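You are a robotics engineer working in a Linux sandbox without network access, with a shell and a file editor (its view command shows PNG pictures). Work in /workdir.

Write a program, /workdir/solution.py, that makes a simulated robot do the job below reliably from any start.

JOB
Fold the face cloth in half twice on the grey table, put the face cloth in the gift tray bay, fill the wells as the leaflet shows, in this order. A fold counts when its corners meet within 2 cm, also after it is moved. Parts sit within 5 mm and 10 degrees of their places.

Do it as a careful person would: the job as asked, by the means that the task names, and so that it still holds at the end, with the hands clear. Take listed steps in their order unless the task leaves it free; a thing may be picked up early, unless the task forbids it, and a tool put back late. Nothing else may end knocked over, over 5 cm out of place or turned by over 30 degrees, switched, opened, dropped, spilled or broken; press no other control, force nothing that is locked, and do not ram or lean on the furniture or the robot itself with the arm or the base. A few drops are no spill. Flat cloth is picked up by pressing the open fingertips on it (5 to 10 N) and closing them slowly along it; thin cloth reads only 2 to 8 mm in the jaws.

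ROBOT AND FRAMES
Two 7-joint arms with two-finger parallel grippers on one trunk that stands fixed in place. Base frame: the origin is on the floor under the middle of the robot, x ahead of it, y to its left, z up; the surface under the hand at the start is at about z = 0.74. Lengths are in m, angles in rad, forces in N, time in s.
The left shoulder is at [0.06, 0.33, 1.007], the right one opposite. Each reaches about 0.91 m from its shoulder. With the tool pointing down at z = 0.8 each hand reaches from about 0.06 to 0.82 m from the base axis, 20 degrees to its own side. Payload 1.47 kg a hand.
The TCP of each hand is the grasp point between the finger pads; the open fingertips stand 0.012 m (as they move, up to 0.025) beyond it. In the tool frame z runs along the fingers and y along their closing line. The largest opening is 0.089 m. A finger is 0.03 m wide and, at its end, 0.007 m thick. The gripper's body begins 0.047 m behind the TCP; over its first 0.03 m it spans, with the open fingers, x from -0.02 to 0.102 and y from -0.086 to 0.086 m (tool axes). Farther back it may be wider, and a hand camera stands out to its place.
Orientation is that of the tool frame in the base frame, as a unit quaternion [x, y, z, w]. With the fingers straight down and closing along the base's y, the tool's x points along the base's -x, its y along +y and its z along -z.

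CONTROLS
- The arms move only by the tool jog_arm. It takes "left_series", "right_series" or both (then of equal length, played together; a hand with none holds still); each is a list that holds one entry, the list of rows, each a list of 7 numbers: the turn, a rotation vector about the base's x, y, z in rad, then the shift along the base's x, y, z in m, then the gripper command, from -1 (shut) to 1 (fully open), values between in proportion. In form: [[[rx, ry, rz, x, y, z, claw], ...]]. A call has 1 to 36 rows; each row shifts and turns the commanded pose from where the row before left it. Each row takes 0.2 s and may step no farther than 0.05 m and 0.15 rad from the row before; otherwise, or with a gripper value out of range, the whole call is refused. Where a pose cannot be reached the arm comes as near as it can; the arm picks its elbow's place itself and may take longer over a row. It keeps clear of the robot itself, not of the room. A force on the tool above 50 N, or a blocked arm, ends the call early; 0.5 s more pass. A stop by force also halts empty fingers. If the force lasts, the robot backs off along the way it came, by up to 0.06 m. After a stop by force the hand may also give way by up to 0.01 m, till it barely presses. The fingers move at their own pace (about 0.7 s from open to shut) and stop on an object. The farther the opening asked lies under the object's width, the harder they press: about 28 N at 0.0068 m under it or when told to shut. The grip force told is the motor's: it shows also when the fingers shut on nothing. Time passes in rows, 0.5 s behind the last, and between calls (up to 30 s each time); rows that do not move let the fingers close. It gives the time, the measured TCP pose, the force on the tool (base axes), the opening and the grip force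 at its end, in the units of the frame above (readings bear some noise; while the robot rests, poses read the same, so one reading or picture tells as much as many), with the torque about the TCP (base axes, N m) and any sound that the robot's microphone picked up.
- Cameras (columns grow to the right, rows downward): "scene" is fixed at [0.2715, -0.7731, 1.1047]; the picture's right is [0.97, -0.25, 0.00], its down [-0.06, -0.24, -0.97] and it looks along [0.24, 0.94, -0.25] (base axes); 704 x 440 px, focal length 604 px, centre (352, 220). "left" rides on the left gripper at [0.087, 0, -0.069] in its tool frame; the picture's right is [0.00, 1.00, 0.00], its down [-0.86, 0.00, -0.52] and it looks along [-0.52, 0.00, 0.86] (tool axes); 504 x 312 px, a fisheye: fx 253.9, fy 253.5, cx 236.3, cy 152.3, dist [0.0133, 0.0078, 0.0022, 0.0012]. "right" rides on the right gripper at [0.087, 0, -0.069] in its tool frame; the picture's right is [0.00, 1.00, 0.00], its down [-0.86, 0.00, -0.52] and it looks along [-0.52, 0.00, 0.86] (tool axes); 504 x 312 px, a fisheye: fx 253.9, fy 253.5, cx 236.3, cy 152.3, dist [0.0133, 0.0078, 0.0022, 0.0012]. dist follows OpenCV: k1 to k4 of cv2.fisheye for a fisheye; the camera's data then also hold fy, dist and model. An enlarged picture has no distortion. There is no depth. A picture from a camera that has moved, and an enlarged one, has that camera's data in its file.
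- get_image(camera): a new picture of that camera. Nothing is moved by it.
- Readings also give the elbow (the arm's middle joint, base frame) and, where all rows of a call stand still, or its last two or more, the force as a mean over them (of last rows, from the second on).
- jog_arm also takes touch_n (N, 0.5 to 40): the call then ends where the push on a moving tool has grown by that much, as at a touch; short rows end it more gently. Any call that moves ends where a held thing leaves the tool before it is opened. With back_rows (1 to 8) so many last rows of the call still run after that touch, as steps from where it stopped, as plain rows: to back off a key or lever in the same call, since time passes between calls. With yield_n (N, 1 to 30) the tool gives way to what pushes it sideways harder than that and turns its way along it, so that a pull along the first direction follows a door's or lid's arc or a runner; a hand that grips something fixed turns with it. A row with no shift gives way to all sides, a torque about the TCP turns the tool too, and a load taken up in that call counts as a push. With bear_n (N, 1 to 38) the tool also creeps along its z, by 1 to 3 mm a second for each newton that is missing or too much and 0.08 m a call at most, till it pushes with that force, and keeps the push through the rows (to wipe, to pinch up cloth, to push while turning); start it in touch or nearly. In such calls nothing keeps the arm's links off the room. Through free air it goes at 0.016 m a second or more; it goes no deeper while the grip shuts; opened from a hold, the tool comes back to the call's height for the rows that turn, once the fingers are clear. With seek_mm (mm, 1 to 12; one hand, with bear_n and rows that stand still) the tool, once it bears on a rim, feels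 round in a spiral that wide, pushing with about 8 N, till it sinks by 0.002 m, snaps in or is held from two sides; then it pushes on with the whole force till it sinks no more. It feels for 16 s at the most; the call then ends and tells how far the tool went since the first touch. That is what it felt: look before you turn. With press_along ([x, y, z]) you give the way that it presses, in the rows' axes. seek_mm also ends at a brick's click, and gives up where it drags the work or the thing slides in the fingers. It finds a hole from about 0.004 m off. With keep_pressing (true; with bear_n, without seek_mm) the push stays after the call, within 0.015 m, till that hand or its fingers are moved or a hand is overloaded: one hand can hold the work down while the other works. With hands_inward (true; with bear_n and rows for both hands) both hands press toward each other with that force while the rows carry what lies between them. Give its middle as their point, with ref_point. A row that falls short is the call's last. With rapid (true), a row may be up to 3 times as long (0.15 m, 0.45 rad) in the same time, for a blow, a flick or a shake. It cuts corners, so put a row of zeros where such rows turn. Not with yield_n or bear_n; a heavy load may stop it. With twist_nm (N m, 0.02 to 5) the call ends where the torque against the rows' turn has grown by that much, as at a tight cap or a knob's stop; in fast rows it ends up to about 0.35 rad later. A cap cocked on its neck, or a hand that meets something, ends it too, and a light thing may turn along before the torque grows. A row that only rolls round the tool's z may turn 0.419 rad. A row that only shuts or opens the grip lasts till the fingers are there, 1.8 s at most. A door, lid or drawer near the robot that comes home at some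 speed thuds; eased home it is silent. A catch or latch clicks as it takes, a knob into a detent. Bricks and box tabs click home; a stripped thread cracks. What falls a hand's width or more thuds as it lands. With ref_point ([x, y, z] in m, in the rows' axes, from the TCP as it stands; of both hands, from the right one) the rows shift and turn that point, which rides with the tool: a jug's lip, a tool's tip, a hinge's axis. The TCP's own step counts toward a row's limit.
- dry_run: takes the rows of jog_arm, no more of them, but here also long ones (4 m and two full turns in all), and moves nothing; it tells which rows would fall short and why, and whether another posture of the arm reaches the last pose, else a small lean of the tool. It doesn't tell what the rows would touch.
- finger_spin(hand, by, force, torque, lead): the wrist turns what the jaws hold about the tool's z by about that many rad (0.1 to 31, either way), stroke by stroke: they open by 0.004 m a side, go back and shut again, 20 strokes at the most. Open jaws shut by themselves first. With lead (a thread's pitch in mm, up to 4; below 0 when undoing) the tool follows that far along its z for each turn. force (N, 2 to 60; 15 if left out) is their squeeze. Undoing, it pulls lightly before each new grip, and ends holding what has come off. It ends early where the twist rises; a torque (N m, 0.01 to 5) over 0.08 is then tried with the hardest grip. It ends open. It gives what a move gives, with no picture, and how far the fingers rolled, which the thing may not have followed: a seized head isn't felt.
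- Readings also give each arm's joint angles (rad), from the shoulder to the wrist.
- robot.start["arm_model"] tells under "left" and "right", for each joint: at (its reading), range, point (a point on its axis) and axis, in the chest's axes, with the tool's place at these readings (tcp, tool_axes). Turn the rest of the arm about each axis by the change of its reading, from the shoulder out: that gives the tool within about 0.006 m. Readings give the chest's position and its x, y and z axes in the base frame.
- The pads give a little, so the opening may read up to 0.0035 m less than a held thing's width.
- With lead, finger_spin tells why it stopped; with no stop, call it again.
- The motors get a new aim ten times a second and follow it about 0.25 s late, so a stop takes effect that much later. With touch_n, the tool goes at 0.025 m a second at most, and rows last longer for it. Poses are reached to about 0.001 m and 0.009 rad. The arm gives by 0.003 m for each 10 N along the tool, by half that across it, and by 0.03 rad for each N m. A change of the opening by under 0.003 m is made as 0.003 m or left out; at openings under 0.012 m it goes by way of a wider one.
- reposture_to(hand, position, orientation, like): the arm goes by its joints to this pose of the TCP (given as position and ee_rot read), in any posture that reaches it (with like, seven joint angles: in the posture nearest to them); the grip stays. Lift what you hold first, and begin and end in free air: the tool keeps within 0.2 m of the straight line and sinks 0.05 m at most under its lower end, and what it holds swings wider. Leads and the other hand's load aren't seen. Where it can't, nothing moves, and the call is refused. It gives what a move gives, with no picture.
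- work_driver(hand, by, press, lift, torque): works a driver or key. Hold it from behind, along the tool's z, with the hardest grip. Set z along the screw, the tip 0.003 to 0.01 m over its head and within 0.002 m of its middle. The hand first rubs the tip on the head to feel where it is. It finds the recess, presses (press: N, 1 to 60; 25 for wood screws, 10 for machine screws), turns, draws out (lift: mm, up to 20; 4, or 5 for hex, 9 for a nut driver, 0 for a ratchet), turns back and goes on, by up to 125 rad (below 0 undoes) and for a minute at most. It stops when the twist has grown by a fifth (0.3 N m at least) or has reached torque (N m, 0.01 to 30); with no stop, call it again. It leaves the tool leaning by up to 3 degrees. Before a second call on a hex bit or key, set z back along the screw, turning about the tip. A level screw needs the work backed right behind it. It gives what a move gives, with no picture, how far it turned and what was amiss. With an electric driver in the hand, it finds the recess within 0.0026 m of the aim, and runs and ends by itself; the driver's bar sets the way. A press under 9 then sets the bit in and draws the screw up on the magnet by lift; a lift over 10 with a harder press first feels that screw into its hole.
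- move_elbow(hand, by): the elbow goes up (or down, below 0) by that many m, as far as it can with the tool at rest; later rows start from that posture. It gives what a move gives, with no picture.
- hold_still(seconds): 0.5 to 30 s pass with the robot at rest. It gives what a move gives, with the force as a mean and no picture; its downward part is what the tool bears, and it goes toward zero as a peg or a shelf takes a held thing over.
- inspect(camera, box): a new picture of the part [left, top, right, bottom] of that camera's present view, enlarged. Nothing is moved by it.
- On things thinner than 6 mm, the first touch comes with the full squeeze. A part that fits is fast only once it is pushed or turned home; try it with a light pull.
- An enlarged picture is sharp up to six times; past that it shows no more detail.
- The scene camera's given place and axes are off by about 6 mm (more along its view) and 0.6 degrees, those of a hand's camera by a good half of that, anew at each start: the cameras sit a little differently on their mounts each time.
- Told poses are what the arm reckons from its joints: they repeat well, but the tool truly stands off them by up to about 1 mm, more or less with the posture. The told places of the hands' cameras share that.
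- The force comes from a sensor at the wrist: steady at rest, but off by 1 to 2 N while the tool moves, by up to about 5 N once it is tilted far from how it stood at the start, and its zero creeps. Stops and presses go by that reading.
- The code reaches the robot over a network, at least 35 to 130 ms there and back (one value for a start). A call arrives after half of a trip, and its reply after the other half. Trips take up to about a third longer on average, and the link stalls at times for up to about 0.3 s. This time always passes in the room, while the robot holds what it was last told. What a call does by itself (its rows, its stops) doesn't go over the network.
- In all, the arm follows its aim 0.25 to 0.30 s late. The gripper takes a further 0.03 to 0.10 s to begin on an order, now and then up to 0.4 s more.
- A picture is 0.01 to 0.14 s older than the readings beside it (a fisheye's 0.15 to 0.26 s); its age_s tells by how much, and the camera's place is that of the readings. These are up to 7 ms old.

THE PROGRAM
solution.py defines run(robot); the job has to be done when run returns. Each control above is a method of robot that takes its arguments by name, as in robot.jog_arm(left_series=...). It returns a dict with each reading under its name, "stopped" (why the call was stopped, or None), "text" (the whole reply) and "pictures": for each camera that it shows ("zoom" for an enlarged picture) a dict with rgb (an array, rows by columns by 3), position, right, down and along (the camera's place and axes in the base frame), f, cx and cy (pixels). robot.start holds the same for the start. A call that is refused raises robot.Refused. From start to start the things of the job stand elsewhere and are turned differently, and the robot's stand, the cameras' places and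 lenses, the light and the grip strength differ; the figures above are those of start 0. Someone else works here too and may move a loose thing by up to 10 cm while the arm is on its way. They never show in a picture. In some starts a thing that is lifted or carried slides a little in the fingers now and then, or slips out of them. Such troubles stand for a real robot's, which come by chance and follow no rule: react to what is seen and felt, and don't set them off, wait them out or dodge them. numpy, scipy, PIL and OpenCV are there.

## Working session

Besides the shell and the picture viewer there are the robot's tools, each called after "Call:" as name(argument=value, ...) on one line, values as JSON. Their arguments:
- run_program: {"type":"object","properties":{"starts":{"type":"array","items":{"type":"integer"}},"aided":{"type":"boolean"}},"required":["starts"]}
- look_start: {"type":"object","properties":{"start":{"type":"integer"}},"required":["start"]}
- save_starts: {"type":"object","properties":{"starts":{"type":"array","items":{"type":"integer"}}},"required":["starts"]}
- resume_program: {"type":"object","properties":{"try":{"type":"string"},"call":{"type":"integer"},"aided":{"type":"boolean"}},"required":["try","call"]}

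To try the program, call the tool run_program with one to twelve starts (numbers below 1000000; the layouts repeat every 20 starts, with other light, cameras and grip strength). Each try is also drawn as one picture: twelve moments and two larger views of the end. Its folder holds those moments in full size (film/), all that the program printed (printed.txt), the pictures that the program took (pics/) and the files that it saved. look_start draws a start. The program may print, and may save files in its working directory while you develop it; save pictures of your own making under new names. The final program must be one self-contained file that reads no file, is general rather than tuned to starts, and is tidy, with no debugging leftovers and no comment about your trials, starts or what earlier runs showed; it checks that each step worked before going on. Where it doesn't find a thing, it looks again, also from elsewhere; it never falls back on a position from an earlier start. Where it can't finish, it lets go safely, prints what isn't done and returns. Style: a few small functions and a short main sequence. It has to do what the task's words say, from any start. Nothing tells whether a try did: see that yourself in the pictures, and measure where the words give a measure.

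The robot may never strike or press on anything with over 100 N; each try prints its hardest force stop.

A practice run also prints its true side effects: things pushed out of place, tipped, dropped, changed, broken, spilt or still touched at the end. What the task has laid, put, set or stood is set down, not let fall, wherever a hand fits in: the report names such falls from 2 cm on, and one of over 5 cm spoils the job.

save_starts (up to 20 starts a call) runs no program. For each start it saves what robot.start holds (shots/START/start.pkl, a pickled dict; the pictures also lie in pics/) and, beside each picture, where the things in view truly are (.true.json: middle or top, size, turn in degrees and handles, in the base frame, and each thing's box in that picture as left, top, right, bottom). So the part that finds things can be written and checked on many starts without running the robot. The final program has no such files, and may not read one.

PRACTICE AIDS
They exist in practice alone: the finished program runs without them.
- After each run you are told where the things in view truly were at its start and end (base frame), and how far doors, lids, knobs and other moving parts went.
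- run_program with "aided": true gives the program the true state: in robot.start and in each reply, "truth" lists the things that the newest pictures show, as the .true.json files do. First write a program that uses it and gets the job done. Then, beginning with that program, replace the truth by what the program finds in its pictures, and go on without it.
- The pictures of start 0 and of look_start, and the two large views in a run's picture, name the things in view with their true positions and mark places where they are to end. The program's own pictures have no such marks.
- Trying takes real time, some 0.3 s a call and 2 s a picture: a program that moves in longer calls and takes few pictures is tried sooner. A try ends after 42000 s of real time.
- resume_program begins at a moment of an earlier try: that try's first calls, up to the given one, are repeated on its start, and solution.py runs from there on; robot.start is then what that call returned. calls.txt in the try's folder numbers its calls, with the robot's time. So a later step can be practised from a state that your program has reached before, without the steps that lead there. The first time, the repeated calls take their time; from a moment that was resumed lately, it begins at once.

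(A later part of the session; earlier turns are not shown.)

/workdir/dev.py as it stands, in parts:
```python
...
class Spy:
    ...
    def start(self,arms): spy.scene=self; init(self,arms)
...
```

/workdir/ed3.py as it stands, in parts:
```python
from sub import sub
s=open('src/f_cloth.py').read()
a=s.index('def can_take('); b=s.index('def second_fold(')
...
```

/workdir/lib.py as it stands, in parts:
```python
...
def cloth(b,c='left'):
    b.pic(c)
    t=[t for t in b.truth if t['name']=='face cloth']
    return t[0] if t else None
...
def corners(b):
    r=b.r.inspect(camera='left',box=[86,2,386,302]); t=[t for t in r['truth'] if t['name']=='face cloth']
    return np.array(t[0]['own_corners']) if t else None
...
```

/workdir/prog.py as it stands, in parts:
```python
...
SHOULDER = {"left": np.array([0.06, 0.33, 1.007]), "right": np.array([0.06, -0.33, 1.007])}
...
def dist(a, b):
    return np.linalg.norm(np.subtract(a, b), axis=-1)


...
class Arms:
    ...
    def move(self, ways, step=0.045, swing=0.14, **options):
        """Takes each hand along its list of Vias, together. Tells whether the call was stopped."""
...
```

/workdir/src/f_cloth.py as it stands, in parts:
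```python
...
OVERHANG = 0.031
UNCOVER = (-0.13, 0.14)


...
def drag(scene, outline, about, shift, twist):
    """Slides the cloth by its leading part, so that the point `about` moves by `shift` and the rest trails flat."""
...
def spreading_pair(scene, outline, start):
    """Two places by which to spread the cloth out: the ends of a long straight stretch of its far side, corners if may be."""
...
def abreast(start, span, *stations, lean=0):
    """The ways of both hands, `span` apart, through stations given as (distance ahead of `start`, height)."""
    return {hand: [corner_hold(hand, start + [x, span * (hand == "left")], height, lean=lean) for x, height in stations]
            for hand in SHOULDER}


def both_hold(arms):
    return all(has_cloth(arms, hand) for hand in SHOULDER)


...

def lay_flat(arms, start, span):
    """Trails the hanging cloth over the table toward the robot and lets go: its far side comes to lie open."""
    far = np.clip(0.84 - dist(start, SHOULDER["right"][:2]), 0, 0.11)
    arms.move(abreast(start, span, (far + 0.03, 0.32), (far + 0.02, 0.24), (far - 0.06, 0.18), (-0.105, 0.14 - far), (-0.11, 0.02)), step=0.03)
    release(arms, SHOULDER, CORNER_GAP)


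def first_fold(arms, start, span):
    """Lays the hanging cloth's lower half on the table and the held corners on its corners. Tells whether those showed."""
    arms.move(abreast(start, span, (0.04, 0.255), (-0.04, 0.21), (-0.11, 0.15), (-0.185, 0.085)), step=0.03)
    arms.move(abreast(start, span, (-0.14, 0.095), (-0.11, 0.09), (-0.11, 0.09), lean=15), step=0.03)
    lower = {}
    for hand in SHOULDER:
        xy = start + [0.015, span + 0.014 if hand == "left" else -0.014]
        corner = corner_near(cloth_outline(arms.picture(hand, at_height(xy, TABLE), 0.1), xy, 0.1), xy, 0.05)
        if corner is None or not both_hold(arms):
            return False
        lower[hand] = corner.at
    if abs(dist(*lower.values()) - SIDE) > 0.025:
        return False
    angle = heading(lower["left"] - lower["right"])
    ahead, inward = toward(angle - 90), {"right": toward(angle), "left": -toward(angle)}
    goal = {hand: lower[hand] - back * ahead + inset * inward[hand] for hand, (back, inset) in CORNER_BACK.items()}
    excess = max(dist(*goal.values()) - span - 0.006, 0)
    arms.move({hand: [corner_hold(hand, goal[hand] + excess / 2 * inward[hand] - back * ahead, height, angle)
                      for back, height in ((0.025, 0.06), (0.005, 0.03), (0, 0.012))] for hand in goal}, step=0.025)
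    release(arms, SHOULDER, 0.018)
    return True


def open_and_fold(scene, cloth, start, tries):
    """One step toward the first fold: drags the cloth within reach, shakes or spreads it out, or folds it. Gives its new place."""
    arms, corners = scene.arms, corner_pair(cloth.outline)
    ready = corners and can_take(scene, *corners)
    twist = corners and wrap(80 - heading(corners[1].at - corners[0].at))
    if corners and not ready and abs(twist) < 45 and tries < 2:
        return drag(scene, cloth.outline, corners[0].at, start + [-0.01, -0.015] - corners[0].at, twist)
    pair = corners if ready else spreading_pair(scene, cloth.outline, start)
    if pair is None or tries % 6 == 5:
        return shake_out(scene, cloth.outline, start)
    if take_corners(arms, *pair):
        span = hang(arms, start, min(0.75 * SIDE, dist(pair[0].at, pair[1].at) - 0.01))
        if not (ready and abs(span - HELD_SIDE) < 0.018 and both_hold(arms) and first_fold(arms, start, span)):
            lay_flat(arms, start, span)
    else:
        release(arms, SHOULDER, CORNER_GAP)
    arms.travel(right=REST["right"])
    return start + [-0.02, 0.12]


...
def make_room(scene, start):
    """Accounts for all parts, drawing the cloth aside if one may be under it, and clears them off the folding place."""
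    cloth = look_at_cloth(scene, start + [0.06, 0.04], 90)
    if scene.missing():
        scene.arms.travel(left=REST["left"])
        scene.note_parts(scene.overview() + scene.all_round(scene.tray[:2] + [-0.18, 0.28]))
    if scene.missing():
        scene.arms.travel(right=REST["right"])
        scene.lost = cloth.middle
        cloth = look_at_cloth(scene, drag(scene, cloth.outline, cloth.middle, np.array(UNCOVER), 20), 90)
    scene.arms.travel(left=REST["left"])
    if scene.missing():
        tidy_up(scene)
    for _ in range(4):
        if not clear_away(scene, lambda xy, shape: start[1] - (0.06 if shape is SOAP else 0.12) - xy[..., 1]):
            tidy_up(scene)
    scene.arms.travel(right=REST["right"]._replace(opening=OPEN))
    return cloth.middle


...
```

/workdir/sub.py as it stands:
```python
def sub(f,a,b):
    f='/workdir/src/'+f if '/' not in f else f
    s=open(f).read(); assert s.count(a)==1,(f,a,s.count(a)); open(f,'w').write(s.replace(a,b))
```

```bash
cd /workdir && cat > t41.py <<'E'
import glob,re,numpy as np,sys
for d in sorted(sum([glob.glob('runs/%s_start*'%r) for r in sys.argv[1:]],[])):
    try: L=[l for l in open(d+'/log.txt') if 'SPREAD' in l]
    except: continue
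    rows=[]
    for l in L:
        m=re.search(r'at (-?\d+),(-?\d+): (.*) SPREAD (\d+)',l); at=int(m[1]),int(m[2]); c=np.array([[int(v) for v in q.split(',')] for q in m[3].split()])
        rows.append((at,c,int(m[4])))
    pre=[r for r in rows if r[0][1]>200 and r[0][0]>-260 and r[1][:,2].max()<40]; br=[r for r in rows if r[0][0]<-375 and r[1][:,2].max()<40]; end=[r for r in rows if r[0][1]<-100 and r[1][:,2].max()<40]
    s=d[5:]
    if pre: s+=' fold y %s x %s sp %d'%(pre[-1][1][:,1],pre[-1][1][:,0],pre[-1][2])
    if br: s+=' | brink %d sp %d'%(br[-1][0][0],br[-1][2])
    if end: s+=' | end y %s x %s sp %d'%(end[-1][1][:,1],end[-1][1][:,0],end[-1][2])
    print(s)
E
python t41.py 021 022 023 026
```

```text
021_start61
021_start63 fold y [  3 -10   3   6] x [ 3  4  0 -6] sp 18 | brink -406 sp 16 | end y [ -1 -12   4   7] x [ 4  4 -3 -5] sp 21
021_start65 fold y [ 0 -7  4  3] x [ 2  1  2 -3] sp 11 | brink -409 sp 18 | end y [  6 -13   2   6] x [ 3 -1 -4  2] sp 19
021_start66 fold y [ 1 -8  2  6] x [  1   8   3 -14] sp 26 | brink -406 sp 23 | end y [-2 -9  3  9] x [  2   8   3 -11] sp 26
021_start68 fold y [  2 -10   2   5] x [ 1  4  2 -5] sp 17 | brink -407 sp 19 | end y [  9 -19  -1  11] x [-1  5  1 -5] sp 31
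021_start69 fold y [-4 -2  6  1] x [ 0 -5  4  0] sp 12 | brink -410 sp 13 | end y [-6 -4  8  3] x [ 0 -2  2  1] sp 14
021_start70 fold y [ 0 -9  4  5] x [ 0  2  3 -3] sp 14 | brink -411 sp 21 | end y [  2 -14   0  10] x [ 2 -1 -1 -1] sp 24
021_start71 fold y [ 2 -9  4  3] x [ 3  2  2 -8] sp 15 | brink -406 sp 14 | end y [  0 -11   5   6] x [ 4  2 -1 -5] sp 18
021_start72 fold y [ 1 -8  3  6] x [-2  4  5 -7] sp 17 | brink -411 sp 17 | end y [  1 -11   4   8] x [-1  4  0 -3] sp 20
021_start79 fold y [-1 -6  6  2] x [ 0  3  2 -5] sp 12 | brink -408 sp 12 | end y [  3 -12   4   6] x [-3  5  0 -3] sp 19
021_start87 | brink -411 sp 26 | end y [  2 -13   3   7] x [ -1  13   1 -12] sp 32
021_start96 fold y [ 0 -8  5  3] x [ 1  1  2 -3] sp 13 | brink -405 sp 12 | end y [-2 -9  7  3] x [ 2  0 -3  1] sp 16
022_start81 fold y [-8  1  8 -1] x [ 2 -4  2 -1] sp 16 | brink -388 sp 17 | end y [-8  0  7  2] x [ 2 -5  1  1] sp 15
022_start83 fold y [-2 -6  4  3] x [ 2  1  3 -5] sp 10 | brink -399 sp 11 | end y [ -1 -10   5   5] x [ 2  2  0 -3] sp 15
022_start84 fold y [-4 -3  7  0] x [-3  2  4 -5] sp 13 | brink -390 sp 13 | end y [-3 -5  8  1] x [-6  5  3 -4] sp 14
022_start85 fold y [-5 -3  4  3] x [ 1  1  4 -7] sp 11 | brink -390 sp 12 | end y [-1 -8  3  7] x [-1  2  3 -5] sp 16
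022_start86 fold y [-6  1  8 -1] x [ 2  1  1 -4] sp 14 | brink -392 sp 16 | end y [ 0 -8  4  5] x [-1  4  0 -5] sp 15
022_start88 fold y [-7  0  5  3] x [ 2 -2  3 -2] sp 12 | brink -395 sp 14 | end y [-3 -5  5  4] x [-3 -1  3  0] sp 10
022_start90 fold y [-2 -4  7  0] x [ 3 -1  1 -3] sp 11 | brink -398 sp 12 | end y [-1 -9  7  3] x [ 3  1 -3 -2] sp 16
022_start91 fold y [-1 -6  3  4] x [ 2  2  4 -8] sp 14 | brink -403 sp 13 | end y [-2 -8  5  7] x [ 1  1  3 -4] sp 15
022_start92
022_start93
022_start95
022_start99 fold y [  1   2 -10   6] x [ 1 -1  4 -3] sp 17 | brink -398 sp 17 | end y [  4   1 -11   6] x [ 1  1  3 -6] sp 19
023_start101
023_start103
023_start104
023_start105
023_start106 fold y [-2 -3  6  1] x [ 1  4  5 -9] sp 14 | brink -394 sp 14 | end y [-3 -7  6  5] x [ 2  3  2 -6] sp 15
023_start108
023_start109 fold y [-3 -4  5  2] x [ 1 -1  2 -4] sp 9 | brink -397 sp 10 | end y [-2 -8  6  4] x [ 1 -1  1 -2] sp 14
023_start110
023_start111
023_start114
023_start116
023_start117
026_start161 fold y [-7  1  7  0] x [ 1 -2  3 -3] sp 14 | brink -395 sp 15 | end y [-7 -2  7  2] x [-1 -1  3 -2] sp 14
026_start163 fold y [-6  1  7  0] x [ 3 -1  4 -6] sp 13 | brink -390 sp 15 | end y [-5 -5  6  2] x [ 1  1  2 -5] sp 11
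026_start165 fold y [-6 -1  7  0] x [ 0 -1  2 -3] sp 13 | brink -394 sp 13 | end y [-7 -2  8  1] x [ 0  0  1 -1] sp 15
026_start166 fold y [-3 -4  6  0] x [ 1  0  2 -3] sp 10 | brink -389 sp 11 | end y [ 1 -8  5  4] x [ 0  1  1 -2] sp 13
026_start167 fold y [-3 -2  4  2] x [ 2 -2  2 -3] sp 7 | brink -396 sp 9 | end y [  2 -11   0   8] x [-2  2  3 -3] sp 19
026_start168 fold y [-5 -1  6  1] x [ 1 -4  4 -2] sp 11 | brink -396 sp 13 | end y [-6 -5  7  3] x [-1 -1  2 -1] sp 13
026_start169 fold y [-6 -1  9  0] x [ 1 -4  4  0] sp 15 | brink -391 sp 17 | end y [-7 -2  9 -1] x [-2 -4  3  2] sp 16
026_start170 fold y [-5 -3  6  1] x [ 2 -3  4 -2] sp 11 | brink -400 sp 13 | end y [-4 -7  6  3] x [ 0 -2  3  0] sp 13
026_start172 fold y [-5  0  6 -1] x [ 1 -2  4 -2] sp 11 | brink -393 sp 13 | end y [-6 -4  7  3] x [ 0 -1  2 -1] sp 13
026_start174
026_start176 fold y [-7  1  8 -2] x [ 4 -3  2 -1] sp 15 | brink -392 sp 16 | end y [-7 -3  8  1] x [1 0 1 0] sp 15
026_start194 fold y [12 -1 -6 -6] x [-8  6  1  0] sp 20 | brink -392 sp 20 | end y [15 -5 -4 -4] x [-9  7  0  3] sp 25
```

```bash
cd /workdir && cp -r src src_028 && cat > ed4.py <<'E'
from sub import sub
sub('f_cloth.py','UNCOVER = (-0.13, 0.14)\n','')
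sub('f_cloth.py','np.array(UNCOVER), 20)','np.array([-0.14, 0.1]), 20)')
sub('f_cloth.py','''def lay_flat(arms, start, span):
    """Trails the hanging cloth over the table toward the robot and lets go: its far side comes to lie open."""
    far = np.clip(0.84 - dist(start, SHOULDER["right"][:2]), 0, 0.11)
''','''def run_up(start):
    """How far ahead of `start` the hanging cloth is set down: trailing it from there unrolls its lower edge."""
    return np.clip(0.84 - dist(start, SHOULDER["right"][:2]), 0, 0.11)


def lay_flat(arms, start, span):
    """Trails the hanging cloth over the table toward the robot and lets go: its far side comes to lie open."""
    far = run_up(start)
''')
sub('f_cloth.py','''    arms.move(abreast(start, span, (0.04, 0.255), (-0.04, 0.21), (-0.11, 0.15), (-0.185, 0.085)), step=0.03)
''','''    far = run_up(start)
    arms.move(abreast(start, span, (far + 0.03, 0.3), (far + 0.04, 0.25), (-0.04, 0.21), (-0.11, 0.15), (-0.185, 0.085)), step=0.03)
''')
sub('f_cloth.py','''        if corner is None or not both_hold(arms):''','''        if corner is None or corner.at[0] < start[0] - 0.018 or not both_hold(arms):''')
sub('f_cloth.py','''    if corners and not ready and abs(twist) < 45 and tries < 2:
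        return drag(scene, cloth.outline, corners[0].at, start + [-0.01, -0.015] - corners[0].at, twist)
    pair = corners if ready else spreading_pair(scene, cloth.outline, start)
    if pair is None or tries % 6 == 5:
''','''    goal, right_end = start + [-0.01, -0.015], cloth.outline[cloth.outline[:, 1].argmin()]
    if corners and not ready and abs(twist) < 45 and tries % 3 < 2:
        return drag(scene, cloth.outline, corners[0].at, goal - corners[0].at, twist)
    pair = corners if ready else spreading_pair(scene, cloth.outline, start)
    if pair is None and right_end[1] > goal[1] + 0.04 and tries % 3 < 2:
        return drag(scene, cloth.outline, right_end, goal - right_end, 0)
    if pair is None or (not ready and tries % 6 == 5):
''')
E
python ed4.py && sh build.sh && sed -n 1,400p src/e_parts.py
```

```text
# ---------------------------------------------------------------- moving the parts

def finger_points(turn, opening):
    """Points on the fingers, from the middle of their tips."""
    return [[x, side * (opening / 2 + out * (0.007 + 0.45 * up)), -up]
            for x in (-0.015, 0, 0.015) for side in (-1, 1) for out in (0, 1) for up in np.arange(0, 0.07, 0.015)] @ turn.T


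def grip_height(shape, turn):
    """How high above its foot the fingertips take a part: by its top, and so that they will clear the foam."""
    return max(shape.height - 0.0135, FOAM - FLOOR + 0.0025 + 0.015 * turn[2, 0])


def load_points(shape, turn):
    """Points on the fingers and on the rim of their part as low as it can slide in them, from the middle of its foot."""
    tips = grip_height(shape, turn)
    return np.r_[tips * UP + finger_points(turn, shape.width), rims(shape.width / 2, 0)[:12] + (tips - shape.height) * UP]


def best_facing(scene, part, lean, opening):
    """The facing that reaches a part and leaves the fingers most room beside the other things; square to a soap's lobes."""
    def merit(facing):
        turn, shape = tool(facing, lean), SHAPES[part.kind]
        room = scene.room(at_height(part.at, TABLE + grip_height(shape, turn)) + finger_points(turn, opening))
        reached = in_reach("right", tips_at(part.at, TABLE + shape.height + 0.01, turn), turn)
        askew = 0 if part.lobe is None else abs((facing - part.lobe + 15) % 30 - 15)
        return reached + min(room, 0.012) - 3e-5 * abs(facing) - 2e-4 * askew
    return max(range(-70, 121, 5), key=merit)


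def lobe_heading(picture, at):
    edge = border(picture, at, TABLE + SOAP.height, SOAP.width / 2 - 0.7 * MM)
    return None if edge is None else heading(np.clip(edge - np.median(edge), -0.7 * MM, 0.7 * MM) @ toward(12 * RAYS)) / 12


def sight_part(scene, part, facing):
    """A part as it stands exactly, seen from straight above; None if it is not there."""
    shape = SHAPES[part.kind]
    top = TABLE + shape.height
    picture = scene.arms.look("right", at_height(part.at, top), facing, CLOSE, 0.06)
    xy = grid(part.at, 0.045)
    if shape is SOAP:
        seen = peaks(roundness([picture], xy, top, shape.top), xy, 0.3)
    else:
        seen = [p.at for p in find_parts([picture], xy, 0.3) if p.kind == part.kind]
    for at in seen:
        if dist(at, part.at) < 0.012:
            exact = circle(picture, at, top - 0.012 * (shape is VIAL), shape.width / 2 - 0.7 * MM * (shape is SOAP))
            at = at if exact is None else exact
            return Part(part.kind, at, lobe_heading(picture, at) if shape is SOAP else None)
    return None


def holds(arms, shape):
    return 0.55 * shape.width < arms.width("right") < shape.width + 0.004


def pick(scene, part, lean):
    """Takes a part with the right hand. Gives the place of its foot in the tool frame, or None."""
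    arms, shape = scene.arms, SHAPES[part.kind]
    opening = arms.asked["right"] = shape.width + 0.014
    scene.parts = [p for p in scene.parts if p is not part]
    part = sight_part(scene, part, best_facing(scene, part, lean, opening))
    if part is None:
        return None
    at, facing = part.at, best_facing(scene, part, lean, opening)
    turn = tool(facing, lean)
    tips = at_height(at + 0.006 * turn[2, 0] * toward(facing), TABLE + grip_height(shape, turn))
    grasp = tips - turn[:, 2] * tip_length(shape.width)
    above = Via(at_height(grasp[:2], TABLE + 0.125), turn)
    arms.travel(right=above)
    arms.move({"right": [Via(grasp + 0.024 * UP), Via()]})
    if not arms.move({"right": [Via(grasp, turn)]}, touch_n=4):
        arms.move({"right": [Via(grasp, turn, 0.0), Via()]})
        if holds(arms, shape):
            tcp, turn = arms.pose("right")
            return (at_height(at, TABLE) - tcp) @ turn * [1, 0, 1]
    arms.move({"right": [Via(opening=opening), above]})
    scene.lost = at
    return None


def foot_at(foot, xy, z, turn):
    return Via(at_height(xy, z) - turn @ foot, turn)


def foot_place(arms, foot):
    tcp, turn = arms.pose("right")
    return tcp + turn @ foot


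def low_route(scene, points, start, end):
    """The lowest way for a load past all else, off the cloth and the brink; `points` are on the load and the fingers, a set for each step."""
    share = np.linspace(0, 1, len(points))[:, None]
    routes = []
    for bend in np.arange(-0.1, 0.11, 0.02):
        for skew in (0.6, 1, 1.7):
            line = start + share * (end - start) + bend * np.sin(np.pi * share ** skew) * toward(heading(end - start) + 90)
            tops = [np.where(beside < 0.008, top, TABLE) for beside, top in scene.obstacles(line[:, None] + points[..., :2])]
            z = maximum_filter1d((np.max(tops, 0) - points[..., 2]).max(1), 3) + 0.003
            risky = (line[1:-1, 0] < scene.edge + 0.05) | (scene.off_cloth(line[1:-1]) < 0.015)
            cost = dist(line[1:], line[:-1]) @ (z[1:] - TABLE + 0.02) + 0.0015 * risky.sum()
            routes.append((cost, np.c_[line, z]))
    return min(routes, key=lambda route: route[0])[1]


def follow(scene, shape, foot, way):
    """Moves the held part along a way. Tells whether it is still held; if not, notes where it was lost."""
    arms, end = scene.arms, way[-1]
    stopped = arms.move({"right": [*way, Via()]}, step=0.03)
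    if not stopped and not arms.arrived("right", end):
        arms.travel(right=Via(end.tcp + 0.08 * UP, end.turn))
        stopped = arms.move({"right": [end, Via()]}, step=0.03)
    if stopped or not holds(arms, shape):
        scene.lost = foot_place(arms, foot)[:2]
        return False
    return True


def turns_to(arms, turn, count):
    return [tool(*angles) for angles in np.linspace(facing_and_lean(arms.pose("right")[1]), facing_and_lean(turn), count)]


def carry(scene, shape, foot, xy, turn):
    """Brings the held part low over xy, where a slip does least harm. Tells whether it is still held."""
    start = foot_place(scene.arms, foot)[:2]
    turns = turns_to(scene.arms, turn, 5 + int(dist(start, xy) / 0.022))
    route = low_route(scene, np.array([load_points(shape, t) for t in turns]), start, xy)
    return follow(scene, shape, foot, [foot_at(foot, place[:2], place[2], t) for place, t in zip([route[0], *route], [turns[0], *turns])])


def let_go(arms, shape):
    tcp, _ = arms.pose("right")
    arms.move({"right": [Via(opening=shape.width + 0.007), Via(), Via(at_height(tcp[:2], TABLE + 0.12))]})


def free_spot(scene, kind, near, lean, zone=None):
    """A roomy place for a part, out of a zone and not far from `near`; and the facing with which to set it down there."""
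    xy = grid((scene.edge + 0.1, scene.tray[1] + 0.17), (0.065, 0.26))[::4, ::4].reshape(-1, 2)
    room = np.min([beside for beside, _ in scene.obstacles(xy)], 0)
    usable = (dist(xy, SHOULDER["right"][:2]) < 0.68 + 0.004 * lean) & (zone is None or zone(xy, SHAPES[kind]) > 0.006)
    spot = xy[(usable + np.minimum(room, 0.045) - 0.03 * dist(xy, near)).argmax()]
    return spot, best_facing(scene, Part(kind, spot), lean, SHAPES[kind].width + 0.007)


def set_down(scene, kind, foot, zone=None):
    """Stands the held part on a free spot of the table. Tells whether it got there."""
    arms, shape = scene.arms, SHAPES[kind]
    lean = facing_and_lean(arms.pose("right")[1])[1]
    xy, facing = free_spot(scene, kind, foot_place(arms, foot)[:2], lean, zone)
    arrived = carry(scene, shape, foot, xy, tool(facing, lean))
    if arrived:
        arms.move({"right": [foot_at(foot, xy, TABLE - 0.006, tool(facing, lean))]}, touch_n=3)
        scene.parts.append(Part(kind, xy))
    let_go(arms, shape)
    return arrived


def in_way(scene, zone):
    """The parts within a zone. A zone is a function that tells how far out of it a shape stands at some places."""
    return [part for part in scene.parts if zone(part.at, SHAPES[part.kind]) < 0]


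def clear_away(scene, zone):
    """Moves the parts out of a zone. Tells whether all went well."""
    for part in sorted(in_way(scene, zone), key=lambda part: part.at[1]):
        foot = pick(scene, part, max(10, least_lean("right", part.at, TABLE + 0.03, outward("right", part.at))))
        if foot is None or not set_down(scene, part.kind, foot, zone):
            return False
    return True


def sight_well(scene, well, facing):
    """Where an empty well lies exactly, after bringing the tray's place up to date; None if it is not seen there."""
    picture = scene.arms.look("right", at_height(on_tray(scene.tray, well.at), FOAM), facing, CLOSE, 0.13)
    tray = find_tray(picture, scene.tray, 0.025, scene.filled)
    if tray is None:
        return None
    scene.tray = tray
    return circle(picture, on_tray(tray, well.at), *well_circle(well, False))


def lower(arms, foot, xy, turn):
    """Lowers the held part over a place on the tray till it rests. Gives the height of its foot."""
    over = foot_at(foot, xy, FOAM + 0.016, turn)
    arms.move({"right": [Via(at_height(arms.pose("right")[0][:2], over.tcp[2])), over, Via()]}, step=0.02)
    tcp, turn = arms.pose("right")
    over = tcp + at_height(xy - foot_place(arms, foot)[:2], -0.002)
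    arms.move({"right": [Via(over, turn), Via(over - (FOAM + 0.016 - FLOOR) * UP)]}, touch_n=3)
    if foot_place(arms, foot)[2] > FLOOR + 0.004:
        arms.move({"right": [Via()] * 4}, bear_n=5, press_along=[0, 0, -1])
    return foot_place(arms, foot)[2]


def insert(arms, shape, foot, xy, turn):
    """Tries the held part on a well's middle and round it, till it sinks below where it meets the rim. Tells whether it is in."""
    rim = FOAM
    for shift in (0, *0.003 * toward(np.array([0, 180, 60, 240, 120, 300])), 0):
        height = lower(arms, foot, xy + shift, turn)
        rim = max(rim, height)
        if height < rim - 0.007 or not holds(arms, shape):
            return holds(arms, shape)
    return False


def fill(scene, well):
    """One attempt to bring a part into its well. Tells whether it is in."""
    arms, facing = scene.arms, (scene.tray[2] + 90) % 180 - 90
    parts = [p for p in scene.parts if p.kind == well.kind]
    xy = sight_well(scene, well, facing) if parts else None
    if xy is None:
        return False
    part = min(parts, key=lambda p: dist(p.at, xy))
    lean = max(least_lean("right", xy, FLOOR + 0.03, facing),
               least_lean("right", part.at, TABLE + 0.03, outward("right", part.at)))
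    foot = pick(scene, part, lean)
    if foot is None:
        return False
    scene.lost = xy
    arrived = carry(scene, well.shape, foot, xy, tool(facing, lean))
    inside = arrived and insert(arms, well.shape, foot, xy, tool(facing, lean))
    if arrived and not inside and holds(arms, well.shape):
        set_down(scene, well.kind, foot)
    else:
        let_go(arms, well.shape)
    scene.filled += [well] * inside
    return inside
```

```bash
cd /workdir && cat src/d_scene.py src/e_stray.py
```

```text
# ---------------------------------------------------------------- tray, table and parts

Part = namedtuple("Part", "kind at lobe", defaults=(None,))  # lobe: the heading of one of a soap's twelve lobes
CLOSE = 0.2  # parts and wells are sighted from the same distance, so that what is left of the camera's error cancels


def well_circle(well, filled):
    """Height and radius of the circle that a well shows: its rim, or the top of its part."""
    return (FLOOR + well.shape.height, well.shape.top) if filled else (FOAM, well.shape.width / 2 + 0.7 * MM)


def find_tray(picture, near, within, filled=()):
    """The tray's (x, y, angle) from the pattern of its wells, or None. Given a rough angle, half of them will do."""
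    xy = grid(near[:2], within + 0.12)
    circles = [well_circle(well, well in filled) for well in WELLS]
    scores = {c: roundness([picture], xy, *c) for c in set(circles)}
    lenient = {c: cv2.dilate(score, np.ones((3, 3))) for c, score in scores.items()}
    local = np.array([well.at for well in WELLS])
    angles = np.arange(0, 360, 1.5) if len(near) == 2 else near[2] + np.arange(-30, 31, 1.0)
    needed = 10 if len(near) == 2 else 5
    best, tray = 0, None
    for anchor in (1, 4):
        offsets = local - local[anchor]
        turned = offsets[:, :1, None] * toward(angles) + offsets[:, 1:, None] * toward(angles + 90)
        for start in peaks(scores[circles[anchor]], xy, 0.25)[:20]:
            cells = np.clip(np.rint((start + turned - xy[0, 0]) / MM).astype(int), 0, np.array(xy.shape[:2]) - 1)
            seen = np.array([lenient[c][cell[:, 0], cell[:, 1]] for c, cell in zip(circles, cells)])
            fits = seen.mean(0) * ((seen > 0.3).sum(0) >= needed)
            angle = angles[fits.argmax()]
            origin = on_tray(np.r_[start, angle], -local[anchor])
            if fits.max() > best and abs(origin - near[:2]).max() < within:
                best, tray = fits.max(), np.r_[origin, wrap(angle)]
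    return tray


def search_tray(arms, filled=()):
    for spot in ((0.62, -0.1), (0.55, 0.1), (0.55, -0.35), (0.7, -0.2), (0.4, -0.1)):
        picture = arms.look("right", at_height(spot, FOAM), 0, 0.42, 0.28, lean=30, slant=10)
        tray = find_tray(picture, spot, 0.22, filled)
        if tray is not None:
            return tray
    raise Trouble("the gift tray was not found")


def calibrate(arms, pictures, tray):
    """Finds how each camera really sits on its mount, from the wells' rims seen from several sides."""
    sightings = []
    for picture in pictures:
        seen = find_tray(picture, tray, 0.025)
        for well in WELLS if seen is not None else []:
            middle = circle(picture, on_tray(seen, well.at), *well_circle(well, False))
            if middle is not None:
                sightings.append((picture, well.at, pixels(picture, at_height(middle, FOAM))))

    def misfit(x):
        error = {"left": x[:6], "right": x[6:12]}
        misses = [pixels(remounted(p, error[p["hand"]]), at_height(on_tray(x[12:], at), FOAM)) - uv for p, at, uv in sightings]
        return np.r_[2 * np.arcsinh(np.ravel(misses)), x[:12] / np.tile([0.003] * 2 + [0.005] * 4, 2)]

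    x = least_squares(misfit, np.r_[np.zeros(12), tray], x_scale="jac").x
    arms.mount = {"left": x[:6], "right": x[6:12]}
    return x[12:]


def front_edge(pictures, tray, nearest):
    """The x of the table's front edge: the straight border just before the nearest part that all pictures agree on."""
    xy = grid((nearest - 0.04, tray[1] + 0.15), (0.04, 0.25))
    steps = [abs(np.gradient(np.log(colours(p, xy, TABLE).mean(2) + 10), axis=0)) for p in pictures]
    strength = np.ma.median(np.ma.median(np.ma.masked_invalid(steps), axis=2), axis=0).filled(0)
    return xy[gaussian_filter1d(strength, 1.5).argmax(), 0, 0]


def is_brown(hue, saturation, brightness):
    """The vials' brown, which is redder than the tray's card."""
    return (abs(wrap(hue - 11)) < 13) & (saturation > 0.28) & (brightness < 180)


def is_soap(kind, hue, saturation):
    return (abs(wrap(hue - SOAP_HUES[kind])) < 12) & (saturation > 0.3)


def find_parts(pictures, xy, least=0.42, ground=TABLE):
    """The upright parts within a grid, the clearest first: round tops of the right colour, or a vial's brown shoulder."""
    soap, balm = (roundness(pictures, xy, ground + shape.height, shape.top) for shape in (SOAP, BALM))
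    sides = tints(pictures, xy, ground + 0.018)
    scores = {kind: soap * (share(sides, 0.016, lambda h, s, v: is_soap(kind, h, s)) > 0.4) for kind in SOAP_HUES}
    tops = tints(pictures, xy, ground + 0.066)
    scores["balm"] = balm * (share(tops, 0.005, lambda h, s, v: (s < 0.2) & (v > 120)) > 0.75)
    shoulders = tints(pictures, xy, ground + 0.044)
    on, beside = (share(shoulders, radius, is_brown) for radius in (0.0105, 0.018))
    scores["vial"] = (1.5 * on - beside) * share(tops, 0.005, lambda h, s, v: (s < 0.25) | (v < 50))
    found = [(score[tuple(np.rint((at - xy[0, 0]) / MM).astype(int))] + (kind != "balm"), Part(kind, at))
             for kind, score in scores.items() for at in peaks(score, xy, least)]
    parts = []
    for _, part in sorted(found, key=lambda item: -item[0]):
        if all(dist(part.at, p.at) > (SHAPES[part.kind].width + SHAPES[p.kind].width) / 2 - 3 * MM for p in parts):
            parts.append(part)
    return parts


class Scene:
    """What is known of the table: tray, front edge, cloth, standing and fallen parts, filled wells, and where a part was lost."""

    def __init__(self, arms):
        self.arms, self.filled, self.fallen, self.lost, self.cloth = arms, [], [], None, np.zeros((1, 2))
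        arms.travel(left=REST["left"]._replace(opening=OPEN), right=Via(arms.pose("right")[0] + 0.03 * UP, None, OPEN))
        self.tray = search_tray(arms)
        pictures = self.overview()
        wells = at_height(on_tray(self.tray, (0, -0.02)), FOAM)
        close = [arms.look("right", wells, facing, CLOSE, 0.13) for facing in (90, 0, -90)]
        arms.travel(right=REST["right"])
        between = at_height(self.tray[:2] + [-0.08, 0.1], FOAM)
        pictures += [arms.look("left", between, facing, 0.42, 0.28, 35, 15) for facing in (-90, -10)]
        arms.travel(left=REST["left"])
        self.tray = calibrate(arms, pictures + close, self.tray)
        pictures = [remounted(picture, arms.mount[picture["hand"]]) for picture in pictures]
        self.front = self.tray[:2] + [-0.13, 0.17]
        self.note_parts(pictures)
        self.edge = front_edge(pictures, self.tray, min([part.at[0] for part in self.parts] + [self.tray[0] - 0.2]))

    def overview(self):
        """Three pictures of the table before the tray, from different sides."""
        views = (((-0.17, 0.20), 0, 22, 5), ((-0.17, 0.08), 170, 8, -20), ((-0.16, 0.02), 80, 22, 5))
        return [self.arms.look("right", at_height(self.tray[:2] + shift, TABLE), facing, 0.4, 0.28, lean, slant)
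                for shift, facing, lean, slant in views]

    def all_round(self, xy):
        """Three slanting pictures of a place. Near the robot the hand keeps to the side."""
        facing = outward("right", xy) if xy[0] > 0.5 else 75
        return [self.arms.look("right", at_height(xy, FOAM), facing, 0.28, 0.13, slant + 17, slant, aside)
                for slant, aside in ((-10, -24), (24, 0), (-10, 24))]

    def missing(self):
        """The kinds of the parts that neither stand on the table nor sit in their wells."""
        kinds = [well.kind for well in WELLS if well not in self.filled]
        for part in self.parts:
            kinds.remove(part.kind)
        return kinds

    def note_parts(self, pictures):
        self.parts = []
        for part in find_parts(pictures, grid(self.front, (0.2, 0.38))):
            if part.kind in self.missing() and off_tray(self.tray, part.at) > 0:
                self.parts.append(part)

    def note_tray(self):
        self.arms.asked["right"] = OPEN
        picture = self.arms.look("right", at_height(self.tray[:2], FOAM), 0, 0.36, 0.24, 26, 5)
        tray = find_tray(picture, self.tray, 0.12, self.filled)
        self.tray = search_tray(self.arms, self.filled) if tray is None else tray

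    def note_wells(self):
        """Sees which wells hold their part. One that was not put in by hand has to show its top clearly in place."""
        middle = on_tray(self.tray, (0, -0.03))
        pictures = self.all_round(middle)
        seen = find_parts(pictures, grid(middle, 0.13), 0.3, FLOOR)

        def holds_part(well):
            at = on_tray(self.tray, well.at)
            sharp = roundness(pictures, grid(at, 0.03), *well_circle(well, True))[28:33, 28:33].max() > 0.65
            return any(part.kind == well.kind and dist(part.at, at) < 0.008 for part in seen) and (sharp or well in self.filled)
        self.filled = [well for well in WELLS if holds_part(well)]

    def note_cloth(self, outline):
        middle = outline.mean(0)
        self.cloth = np.vstack([middle + scale * (outline[::20] - middle) for scale in (0.85, 0.5, 0.15)])

    def standing(self):
        """Place, radius and top of each part, loose or in its well."""
        parts = [(p.at, SHAPES[p.kind], TABLE) for p in self.parts]
        parts += [(on_tray(self.tray, well.at), well.shape, FLOOR) for well in self.filled]
        return [(at, shape.width / 2, ground + shape.height) for at, shape, ground in parts]

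    def off_cloth(self, xy):
        return KDTree(self.cloth).query(xy)[0] - 0.015

    def obstacles(self, xy):
        """For each thing on the table, how far the places lie beside it, and the height of its top."""
        off = off_tray(self.tray, xy)
        things = [(off, FOAM), (np.maximum(off, -off - 0.004), WALL), (self.off_cloth(xy), TABLE + 0.04)]
        things += [(dist(xy, stray.middle[:2]) - 0.035, stray.middle[2] + 0.03) for stray in self.fallen]
        return things + [(dist(xy, at) - radius, top) for at, radius, top in self.standing()]

    def room(self, points):
        """The least gap between a set of points in space and the things on the table."""
        gaps = [np.maximum(beside, points[..., 2] - top) for beside, top in self.obstacles(points[..., :2])]
        return np.min(gaps, 0).min(-1)


# ---------------------------------------------------------------- seeing a part that fell

Stray = namedtuple("Stray", "kind middle axis")  # the axis runs from the foot to the top


def kind_map(picture, kind, known):
    """Per pixel: the colour's logarithm, and whether it is that of such a part's body and of its cap; nan on known parts."""
    hue, saturation, brightness = cv2.split(cv2.cvtColor(np.nan_to_num(picture["rgb"]), cv2.COLOR_RGB2HSV))
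    table = np.percentile(brightness[saturation < 0.2], 65)
    body = cap = (saturation < 0.2) & (brightness > min(1.2 * table, (table + 230) / 2))
    if kind == "vial":
        body, cap = 0.7 * body + (is_brown(hue, saturation, brightness) & (saturation > 0.6)), brightness < 0.55 * table
    elif kind != "balm":
        body = cap = is_soap(kind, hue, saturation)
    layers = np.dstack([np.log(picture["rgb"] + 10), body, cap]).astype(np.float32)
    layers[np.isnan(picture["rgb"][..., 0])] = np.nan
    bodies = [at_height(at, (TABLE + top) / 2) + rims(radius + 2 * MM, top - TABLE) for at, radius, top in known]
    return without(dict(picture, rgb=layers), bodies)


def read(picture, points):
    """What a picture holds at points in space; nan outside it."""
    uv, (rows, columns) = np.rint(pixels(picture, points)).astype(int), picture["rgb"].shape[:2]
    inside = (uv >= 0).all(-1) & (uv < [columns, rows]).all(-1)
    return np.where(inside[..., None], picture["rgb"][uv[..., 1] % rows, uv[..., 0] % columns], np.nan)


def likeness(maps, shape, middles, axes, slack):
    """For many poses of a part, how well (up to 1) its outline and colours agree with the pictures."""
    levels = np.r_[np.tile(np.linspace(0.05, 0.95, 8), 2), np.zeros(5), np.ones(5)][:, None]
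    arc = np.radians([30, 60, 90, 120, 150])
    around = np.r_[np.zeros(8), np.full(8, np.pi), -arc, arc][:, None]
    radii, scores = np.where(levels < 0.76, shape.width / 2, shape.top), []
    for picture in maps:
        sight = middles - picture["position"]
        side = unit(np.cross(axes, sight))
        outer = np.cross(side, axes) * -np.sign((axes * sight).sum(-1, keepdims=True))
        spokes = np.cos(around) * side[:, None] + np.sin(around) * outer[:, None]
        core, inner, beyond = (read(picture, middles[:, None] + (levels - 0.5) * (shape.height + 2 * grown) * axes[:, None]
                                    + (radii + grown) * spokes) for grown in (-6 * MM, -slack, slack))
        colour = np.where(levels[:, 0] < 0.76, core[..., 3], core[..., 4]) * (1 - 0.7 * beyond[..., 3])
        edge = dist(inner[..., :3], beyond[..., :3])
        scores.append(np.nan_to_num(colour * (edge + 0.05) / (edge + 0.3), nan=0.2).mean(1))
    return np.mean(scores, 0)


def half_height(shape, axes):
    """How far a part reaches below its middle."""
    return abs(axes[..., 2]) * shape.height / 2 + dist(axes[..., :2], 0) * shape.width / 2


def fit_stray(pictures, kind, xy, known):
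    """The pose of a part that lies anyhow at one of some places, off the `known` parts; and how well it fits."""
    shape, maps, chance = SHAPES[kind], [kind_map(picture, kind, known) for picture in pictures], np.random.default_rng(0)
    middles = np.vstack([at_height(xy, TABLE + z) for z in np.arange(0.009, 0.07, 0.005)])
    shown = np.array([read(picture, middles)[:, 3] for picture in maps])
    middles = middles[((shown > 0).sum(0) >= 2) & ~(shown == 0).any(0)]
    if not len(middles):
        return None, 0
    middles, axes = chance.choice(middles, 3000), chance.normal(size=(3000, 3))
    for spread in np.geomspace(0.5, 0.02, 14):
        axes = unit(axes)
        middles[:, 2] = np.maximum(middles[:, 2], TABLE + half_height(shape, axes))
        scores = likeness(maps, shape, middles, axes, (1 + 5 * spread) * MM)
        best = np.argsort(-scores)[:100]
        stray = Stray(kind, middles[best[0]], axes[best[0]])
        middles, axes = (np.tile(kept[best], (12, 1)) + np.r_[np.zeros((100, 3)), chance.normal(0, size * spread, (1100, 3))]
                         for kept, size in ((middles, 0.014), (axes, 0.8)))
        axes[-200:] *= -1
    return stray, scores.max()


def sight_stray(scene, kind, spot):
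    """A part near a spot that is not among the known ones, and how well it shows. It may stand on the foam or the cloth."""
    pictures, shape, known = scene.all_round(spot), SHAPES[kind], scene.standing()
    for ground in [TABLE + 0.022] if shape is SOAP else [TABLE, FOAM]:
        for part in find_parts(pictures, grid(spot, 0.11), ground=ground):
            new = all(dist(part.at, at) > 0.012 for at, _, _ in known)
            if part.kind == kind and new and (shape is not SOAP or scene.off_cloth(part.at) < 0.01):
                return Stray(kind, at_height(part.at, ground + shape.height / 2), UP), 1
    xy = grid(spot, 0.1)[::3, ::3].reshape(-1, 2)
    return fit_stray(pictures, kind, xy[xy[:, 0] < scene.tray[0] + 0.125], known)


def find_stray(scene, kind, near):
    """Looks for a part that is astray round a place, then further and further from it. None if there is none."""
    scene.arms.asked["right"] = OPEN
    spots = [np.array([x, scene.tray[1] + y]) for x in scene.edge + np.array([0.08, 0.22, 0.36]) for y in np.arange(-0.16, 0.5, 0.16)]
    for spot in [near, *sorted(spots, key=lambda spot: dist(spot, near))]:
        stray, score = sight_stray(scene, kind, spot)
        if score > 0.35 and dist(stray.middle[:2], spot) > 0.06:
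            stray, score = sight_stray(scene, kind, stray.middle[:2])
        if score > (0.53 if SHAPES[kind] is SOAP else 0.45):
            return stray
    return None


def shows_boss(picture, xy):
    """Whether the soap at a place shows the raised middle of its top side."""
    return roundness([picture], grid(xy, 0.03), TABLE + SOAP.height, 0.0075)[26:35, 26:35].max() > 0.25


def cap_side(picture, middle, axis):
    """1 if a lying balm's cap lies toward `axis`, else -1: the cap's edge shows as a thin dark line."""
    strip = grid((0, 0), (0.024, 0.005))
    light = colours(picture, middle[:2] + strip[..., :1] * axis[:2] + strip[..., 1:] * toward(heading(axis) + 90), TABLE + BALM.width)
    line = np.median(cv2.morphologyEx(light.mean(2), cv2.MORPH_BLACKHAT, np.ones((5, 1))), 1)
    return 1 if line[-12:-3].max() > line[3:12].max() else -1


def settled(scene, stray):
    """The exact pose of a part that stands or lies on the bare table; None if it leans or rests on something."""
    shape = SHAPES[stray.kind]
    axis = UP * np.sign(stray.axis[2]) if abs(stray.axis[2]) > 0.7 else unit(stray.axis * [1, 1, 0])
    middle = at_height(stray.middle[:2], TABLE + half_height(shape, axis))
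    if off_tray(scene.tray, middle[:2]) < shape.width / 2 or axis @ stray.axis < 0.85 or stray.middle[2] > middle[2] + 0.01:
        return None
    picture = scene.arms.look("right", middle + half_height(shape, axis) * UP, 20, 0.17, 0.05)
    if shape is SOAP and axis[2]:
        if circle(picture, middle[:2], TABLE + shape.height, shape.width / 2 - 0.7 * MM) is None:
            return None
        axis = UP if shows_boss(picture, middle[:2]) else -UP
    elif shape is BALM:
        axis = UP if axis[2] else axis * cap_side(picture, middle, axis)
    return Stray(stray.kind, middle, axis)


# ---------------------------------------------------------------- putting a fallen part right

TURNING_LEANS = np.linspace(-30, 60, 7)


def turning_points(facing):
    """The low points that hand, camera and part sweep in tipping the part over, from its place on the table."""
    body = [[x, y, -back] for x in np.arange(-0.03, 0.12, 0.028) for y in np.arange(-0.07, 0.08, 0.02)
            for back in np.arange(0.07, 0.18, 0.025) if x < 0.04 or abs(y) < 0.04]
    turns = [tool(facing, lean) for lean in TURNING_LEANS]
    points = np.vstack([np.r_[finger_points(turn, 0.055), body @ turn.T] for turn in turns] + [rims(0.012, 0.08, tool(facing)[:, 0])])
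    return points[points[:, 2] < 0.07] + 0.012 * UP


def turning_reach(xy, facing):
    turns = [tool(facing, lean) for lean in TURNING_LEANS[[0, -1]]]
    return all(in_reach("right", tips_at(xy, TABLE, turn), turn, 0.02) for turn in turns)


def turning_facing(scene, stray):
    """A facing with which a part can be tipped over where it lies, or None."""
    xy = stray.middle[:2]
    facings = (90, 75, 105) if stray.axis[2] else [heading(stray.axis) % 180]
    return next((facing for facing in facings if abs(facing - 90) < 40 and xy[0] > scene.edge + 0.04 and turning_reach(xy, facing)
                 and scene.room(at_height(xy, TABLE) + turning_points(facing)) > 0.004), None)


def turning_place(scene):
    """The place for tipping a part over with the fewest others in the way, and the zone that has to be clear for it."""
    points = turning_points(90)
    swept = {shape.height: KDTree(points[points[:, 2] < shape.height + 0.01, :2]) for shape in SHAPES.values()}

    def zone(place):
        return lambda xy, shape: swept[shape.height].query(xy - place)[0] - shape.width / 2 - 0.012

    places = grid((scene.edge + 0.085, scene.tray[1] + 0.05), (0.025, 0.12))[::12, ::12].reshape(-1, 2)
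    place = min(places, key=lambda at: len(in_way(scene, zone(at))) + 9 * (not turning_reach(at, 90)) - at[0])
    return place, zone(place)


def reach_down(arms, shape, tips, turn):
    """Brings the open fingers round a part with their tips at a point, or as low as they get."""
    opening, grasp = shape.width + 0.018, tips - turn[:, 2] * tip_length(shape.width)
    arms.travel(right=Via(at_height(grasp[:2], TABLE + 0.14), turn, opening))
    arms.move({"right": [Via(at_height(grasp[:2], max(grasp[2] + 0.04, TABLE + 0.1)), turn), Via()]})
    if arms.move({"right": [Via(grasp, turn)]}, touch_n=3):
        arms.move({"right": [Via(arms.pose("right")[0] + (MM + tip_length(shape.width) - tip_length(opening)) * UP)]})


def grip(arms, shape, middle):
    """Closes the fingers on a part. Gives its middle in the tool frame, or None."""
    arms.move({"right": [Via(opening=0.0), Via()]})
    tcp, turn = arms.pose("right")
    return (middle - tcp) @ turn * [1, 0, 1] if holds(arms, shape) else None


def best_hold(scene, stray, chance):
    """The place of the fingertips and the turn that take a part across its axis with much room; not always the same."""
    shape, upright = SHAPES[stray.kind], abs(stray.axis[2]) > 0.75
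    depth = 0.003 if shape is SOAP else 0.0 if upright else shape.width / 2 + 0.003

    def hold(facing, shift):
        turn = tool(facing, min(least_lean("right", stray.middle[:2], TABLE + 0.03, facing), 30))
        turn = within_reach("right", Via(tips_at(stray.middle[:2], TABLE + 0.02, turn), turn), stray.middle).turn
        tips = stray.middle + shift * stray.axis + 0.015 * turn[2, 0] * at_height(toward(facing), 1)
        room = scene.room(tips + finger_points(turn, shape.width + 0.018))
        merit = min(room, 0.006) - 0.1 * abs(shift) - 0.02 * turn[2, 2] - 2e-5 * abs(facing - 40) + 0.002 * chance.random()
        return merit, tips - depth * UP, turn

    facings = range(-70, 121, 10) if upright else [f for f in heading(stray.axis) + np.arange(-360, 361, 180) if -70 < f < 130]
    shifts = (0,) if upright or shape is SOAP else (-0.02, -0.01, 0, 0.01 * (shape is BALM))
    return max((hold(facing, shift) for facing in facings for shift in shifts), key=lambda way: way[0])[1:]


def move_aside(scene, stray, chance, place=None):
    """Takes a part as it lies and lays it on the turning place, or else on a free spot. Gives where it is let go."""
    arms, shape = scene.arms, SHAPES[stray.kind]
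    tips, turn = best_hold(scene, stray, chance)
    facing, lean = facing_and_lean(turn)
    if shape is not SOAP:
        slope = np.degrees(np.arctan2(stray.axis[2], stray.axis[:2] @ toward(facing)))
        lean = np.clip(lean - ((slope + 45) % 90 - 45), -20, 50)
    xy, facing = free_spot(scene, stray.kind, stray.middle[:2], lean) if place is None else (place, 90)
    reach_down(arms, shape, tips, turn)
    middle = grip(arms, shape, stray.middle)
    if middle is not None:
        turns = turns_to(arms, tool(facing, lean), 8 + int(dist(xy, stray.middle[:2]) / 0.022))
        load = np.r_[finger_points(turn, shape.width) + tips - stray.middle, rims(shape.width / 2, shape.height, stray.axis)] @ turn
        route = low_route(scene, np.array([load @ t.T for t in turns]), stray.middle[:2], xy)
        way = [foot_at(middle, at[:2], at[2] + 0.012, t) for at, t in zip(route, turns)]
        if follow(scene, shape, middle, [Via(arms.pose("right")[0] + 0.02 * UP)] + way):
            arms.move({"right": [foot_at(middle, xy, TABLE, turns[-1])]}, touch_n=3)
    let_go(arms, shape)
    return stray.middle[:2] if middle is None else foot_place(arms, middle)[:2]


def tip_over(scene, stray, facing):
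    """Stands a part up by quarter turns about the closing line. Between two of them it rests within the loose fingers."""
    arms, shape, xy = scene.arms, SHAPES[stray.kind], stray.middle[:2]
    way = 1 if stray.axis[2] or stray.axis[:2] @ toward(facing) > 0 else -1
    turns, ahead = [tool(facing, lean) for lean in TURNING_LEANS[::way]], way * at_height(toward(facing), 0)
    heights = [half_height(shape, axis) for axis in ((-UP, ahead, UP) if stray.axis[2] else (ahead, UP))]
    for stroke, (before, after) in enumerate(zip(heights, heights[1:])):
        below, behind = np.minimum(np.array([before, after]) - 0.002 - 0.015 * abs(np.array(turns)[[0, -1], 2, 0]), 0.01)
        tips = at_height(xy, TABLE + before - below) - behind * ahead
        if stroke == 0:
            reach_down(arms, shape, tips, turns[0])
        else:
            back = [Via(tips_at(tips[:2], TABLE + 0.003, turn, shape.width), turn) for turn in turns[::-1]]
            arms.move({"right": [Via(opening=shape.width + 0.008), Via(), *back, Via()]})
        middle = grip(arms, shape, at_height(xy, TABLE + before))
        if middle is None:
            break
        arc = [foot_at(middle, xy, TABLE + 0.007 + before * np.cos(angle) + after * np.sin(angle), turn)
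               for angle, turn in zip(np.linspace(0, np.pi / 2, len(turns)), turns)]
        if not follow(scene, shape, middle, arc):
            break
        arms.move({"right": [Via(arc[-1].tcp - 0.012 * UP, arc[-1].turn)]}, touch_n=2)
    let_go(arms, shape)


def stand_up(scene, kind, near):
    """Finds a part that is astray and takes the step that is due, till it stands upright on the table."""
    chance = np.random.default_rng(int(scene.arms.now["time"]))
    for _ in range(8):
        stray = find_stray(scene, kind, near)
        if stray is None:
            return
        near, level = stray.middle[:2], settled(scene, stray)
        facing, (place, zone) = level and turning_facing(scene, level), turning_place(scene)
        if level and level.axis[2] > 0:
            return scene.parts.append(Part(kind, level.middle[:2]))
        if facing:
            tip_over(scene, level, facing)
        elif not level and abs(stray.axis[2]) > 0.75:
            near = move_aside(scene, stray, chance)
        elif not in_way(scene, zone):
            near = move_aside(scene, level or stray, chance, place)
        else:
            scene.fallen = [stray]
            cleared, scene.fallen = clear_away(scene, zone), []
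            if not cleared:
                return


def tidy_up(scene):
    """Looks at everything afresh, and at soaps in new places closely. Parts astray are found and stood on the table."""
    known = scene.parts
    scene.note_tray()
    scene.note_wells()
    scene.note_parts(scene.overview())
    for part in scene.parts:
        if SHAPES[part.kind] is SOAP and all(part.kind != old.kind or dist(part.at, old.at) > 0.012 for old in known):
            level = settled(scene, Stray(part.kind, at_height(part.at, TABLE), UP))
            if level is None or level.axis[2] < 0:
                scene.parts, scene.lost = [p for p in scene.parts if p is not part], part.at
    for kind in scene.missing():
        stand_up(scene, kind, scene.front if scene.lost is None else scene.lost)
```

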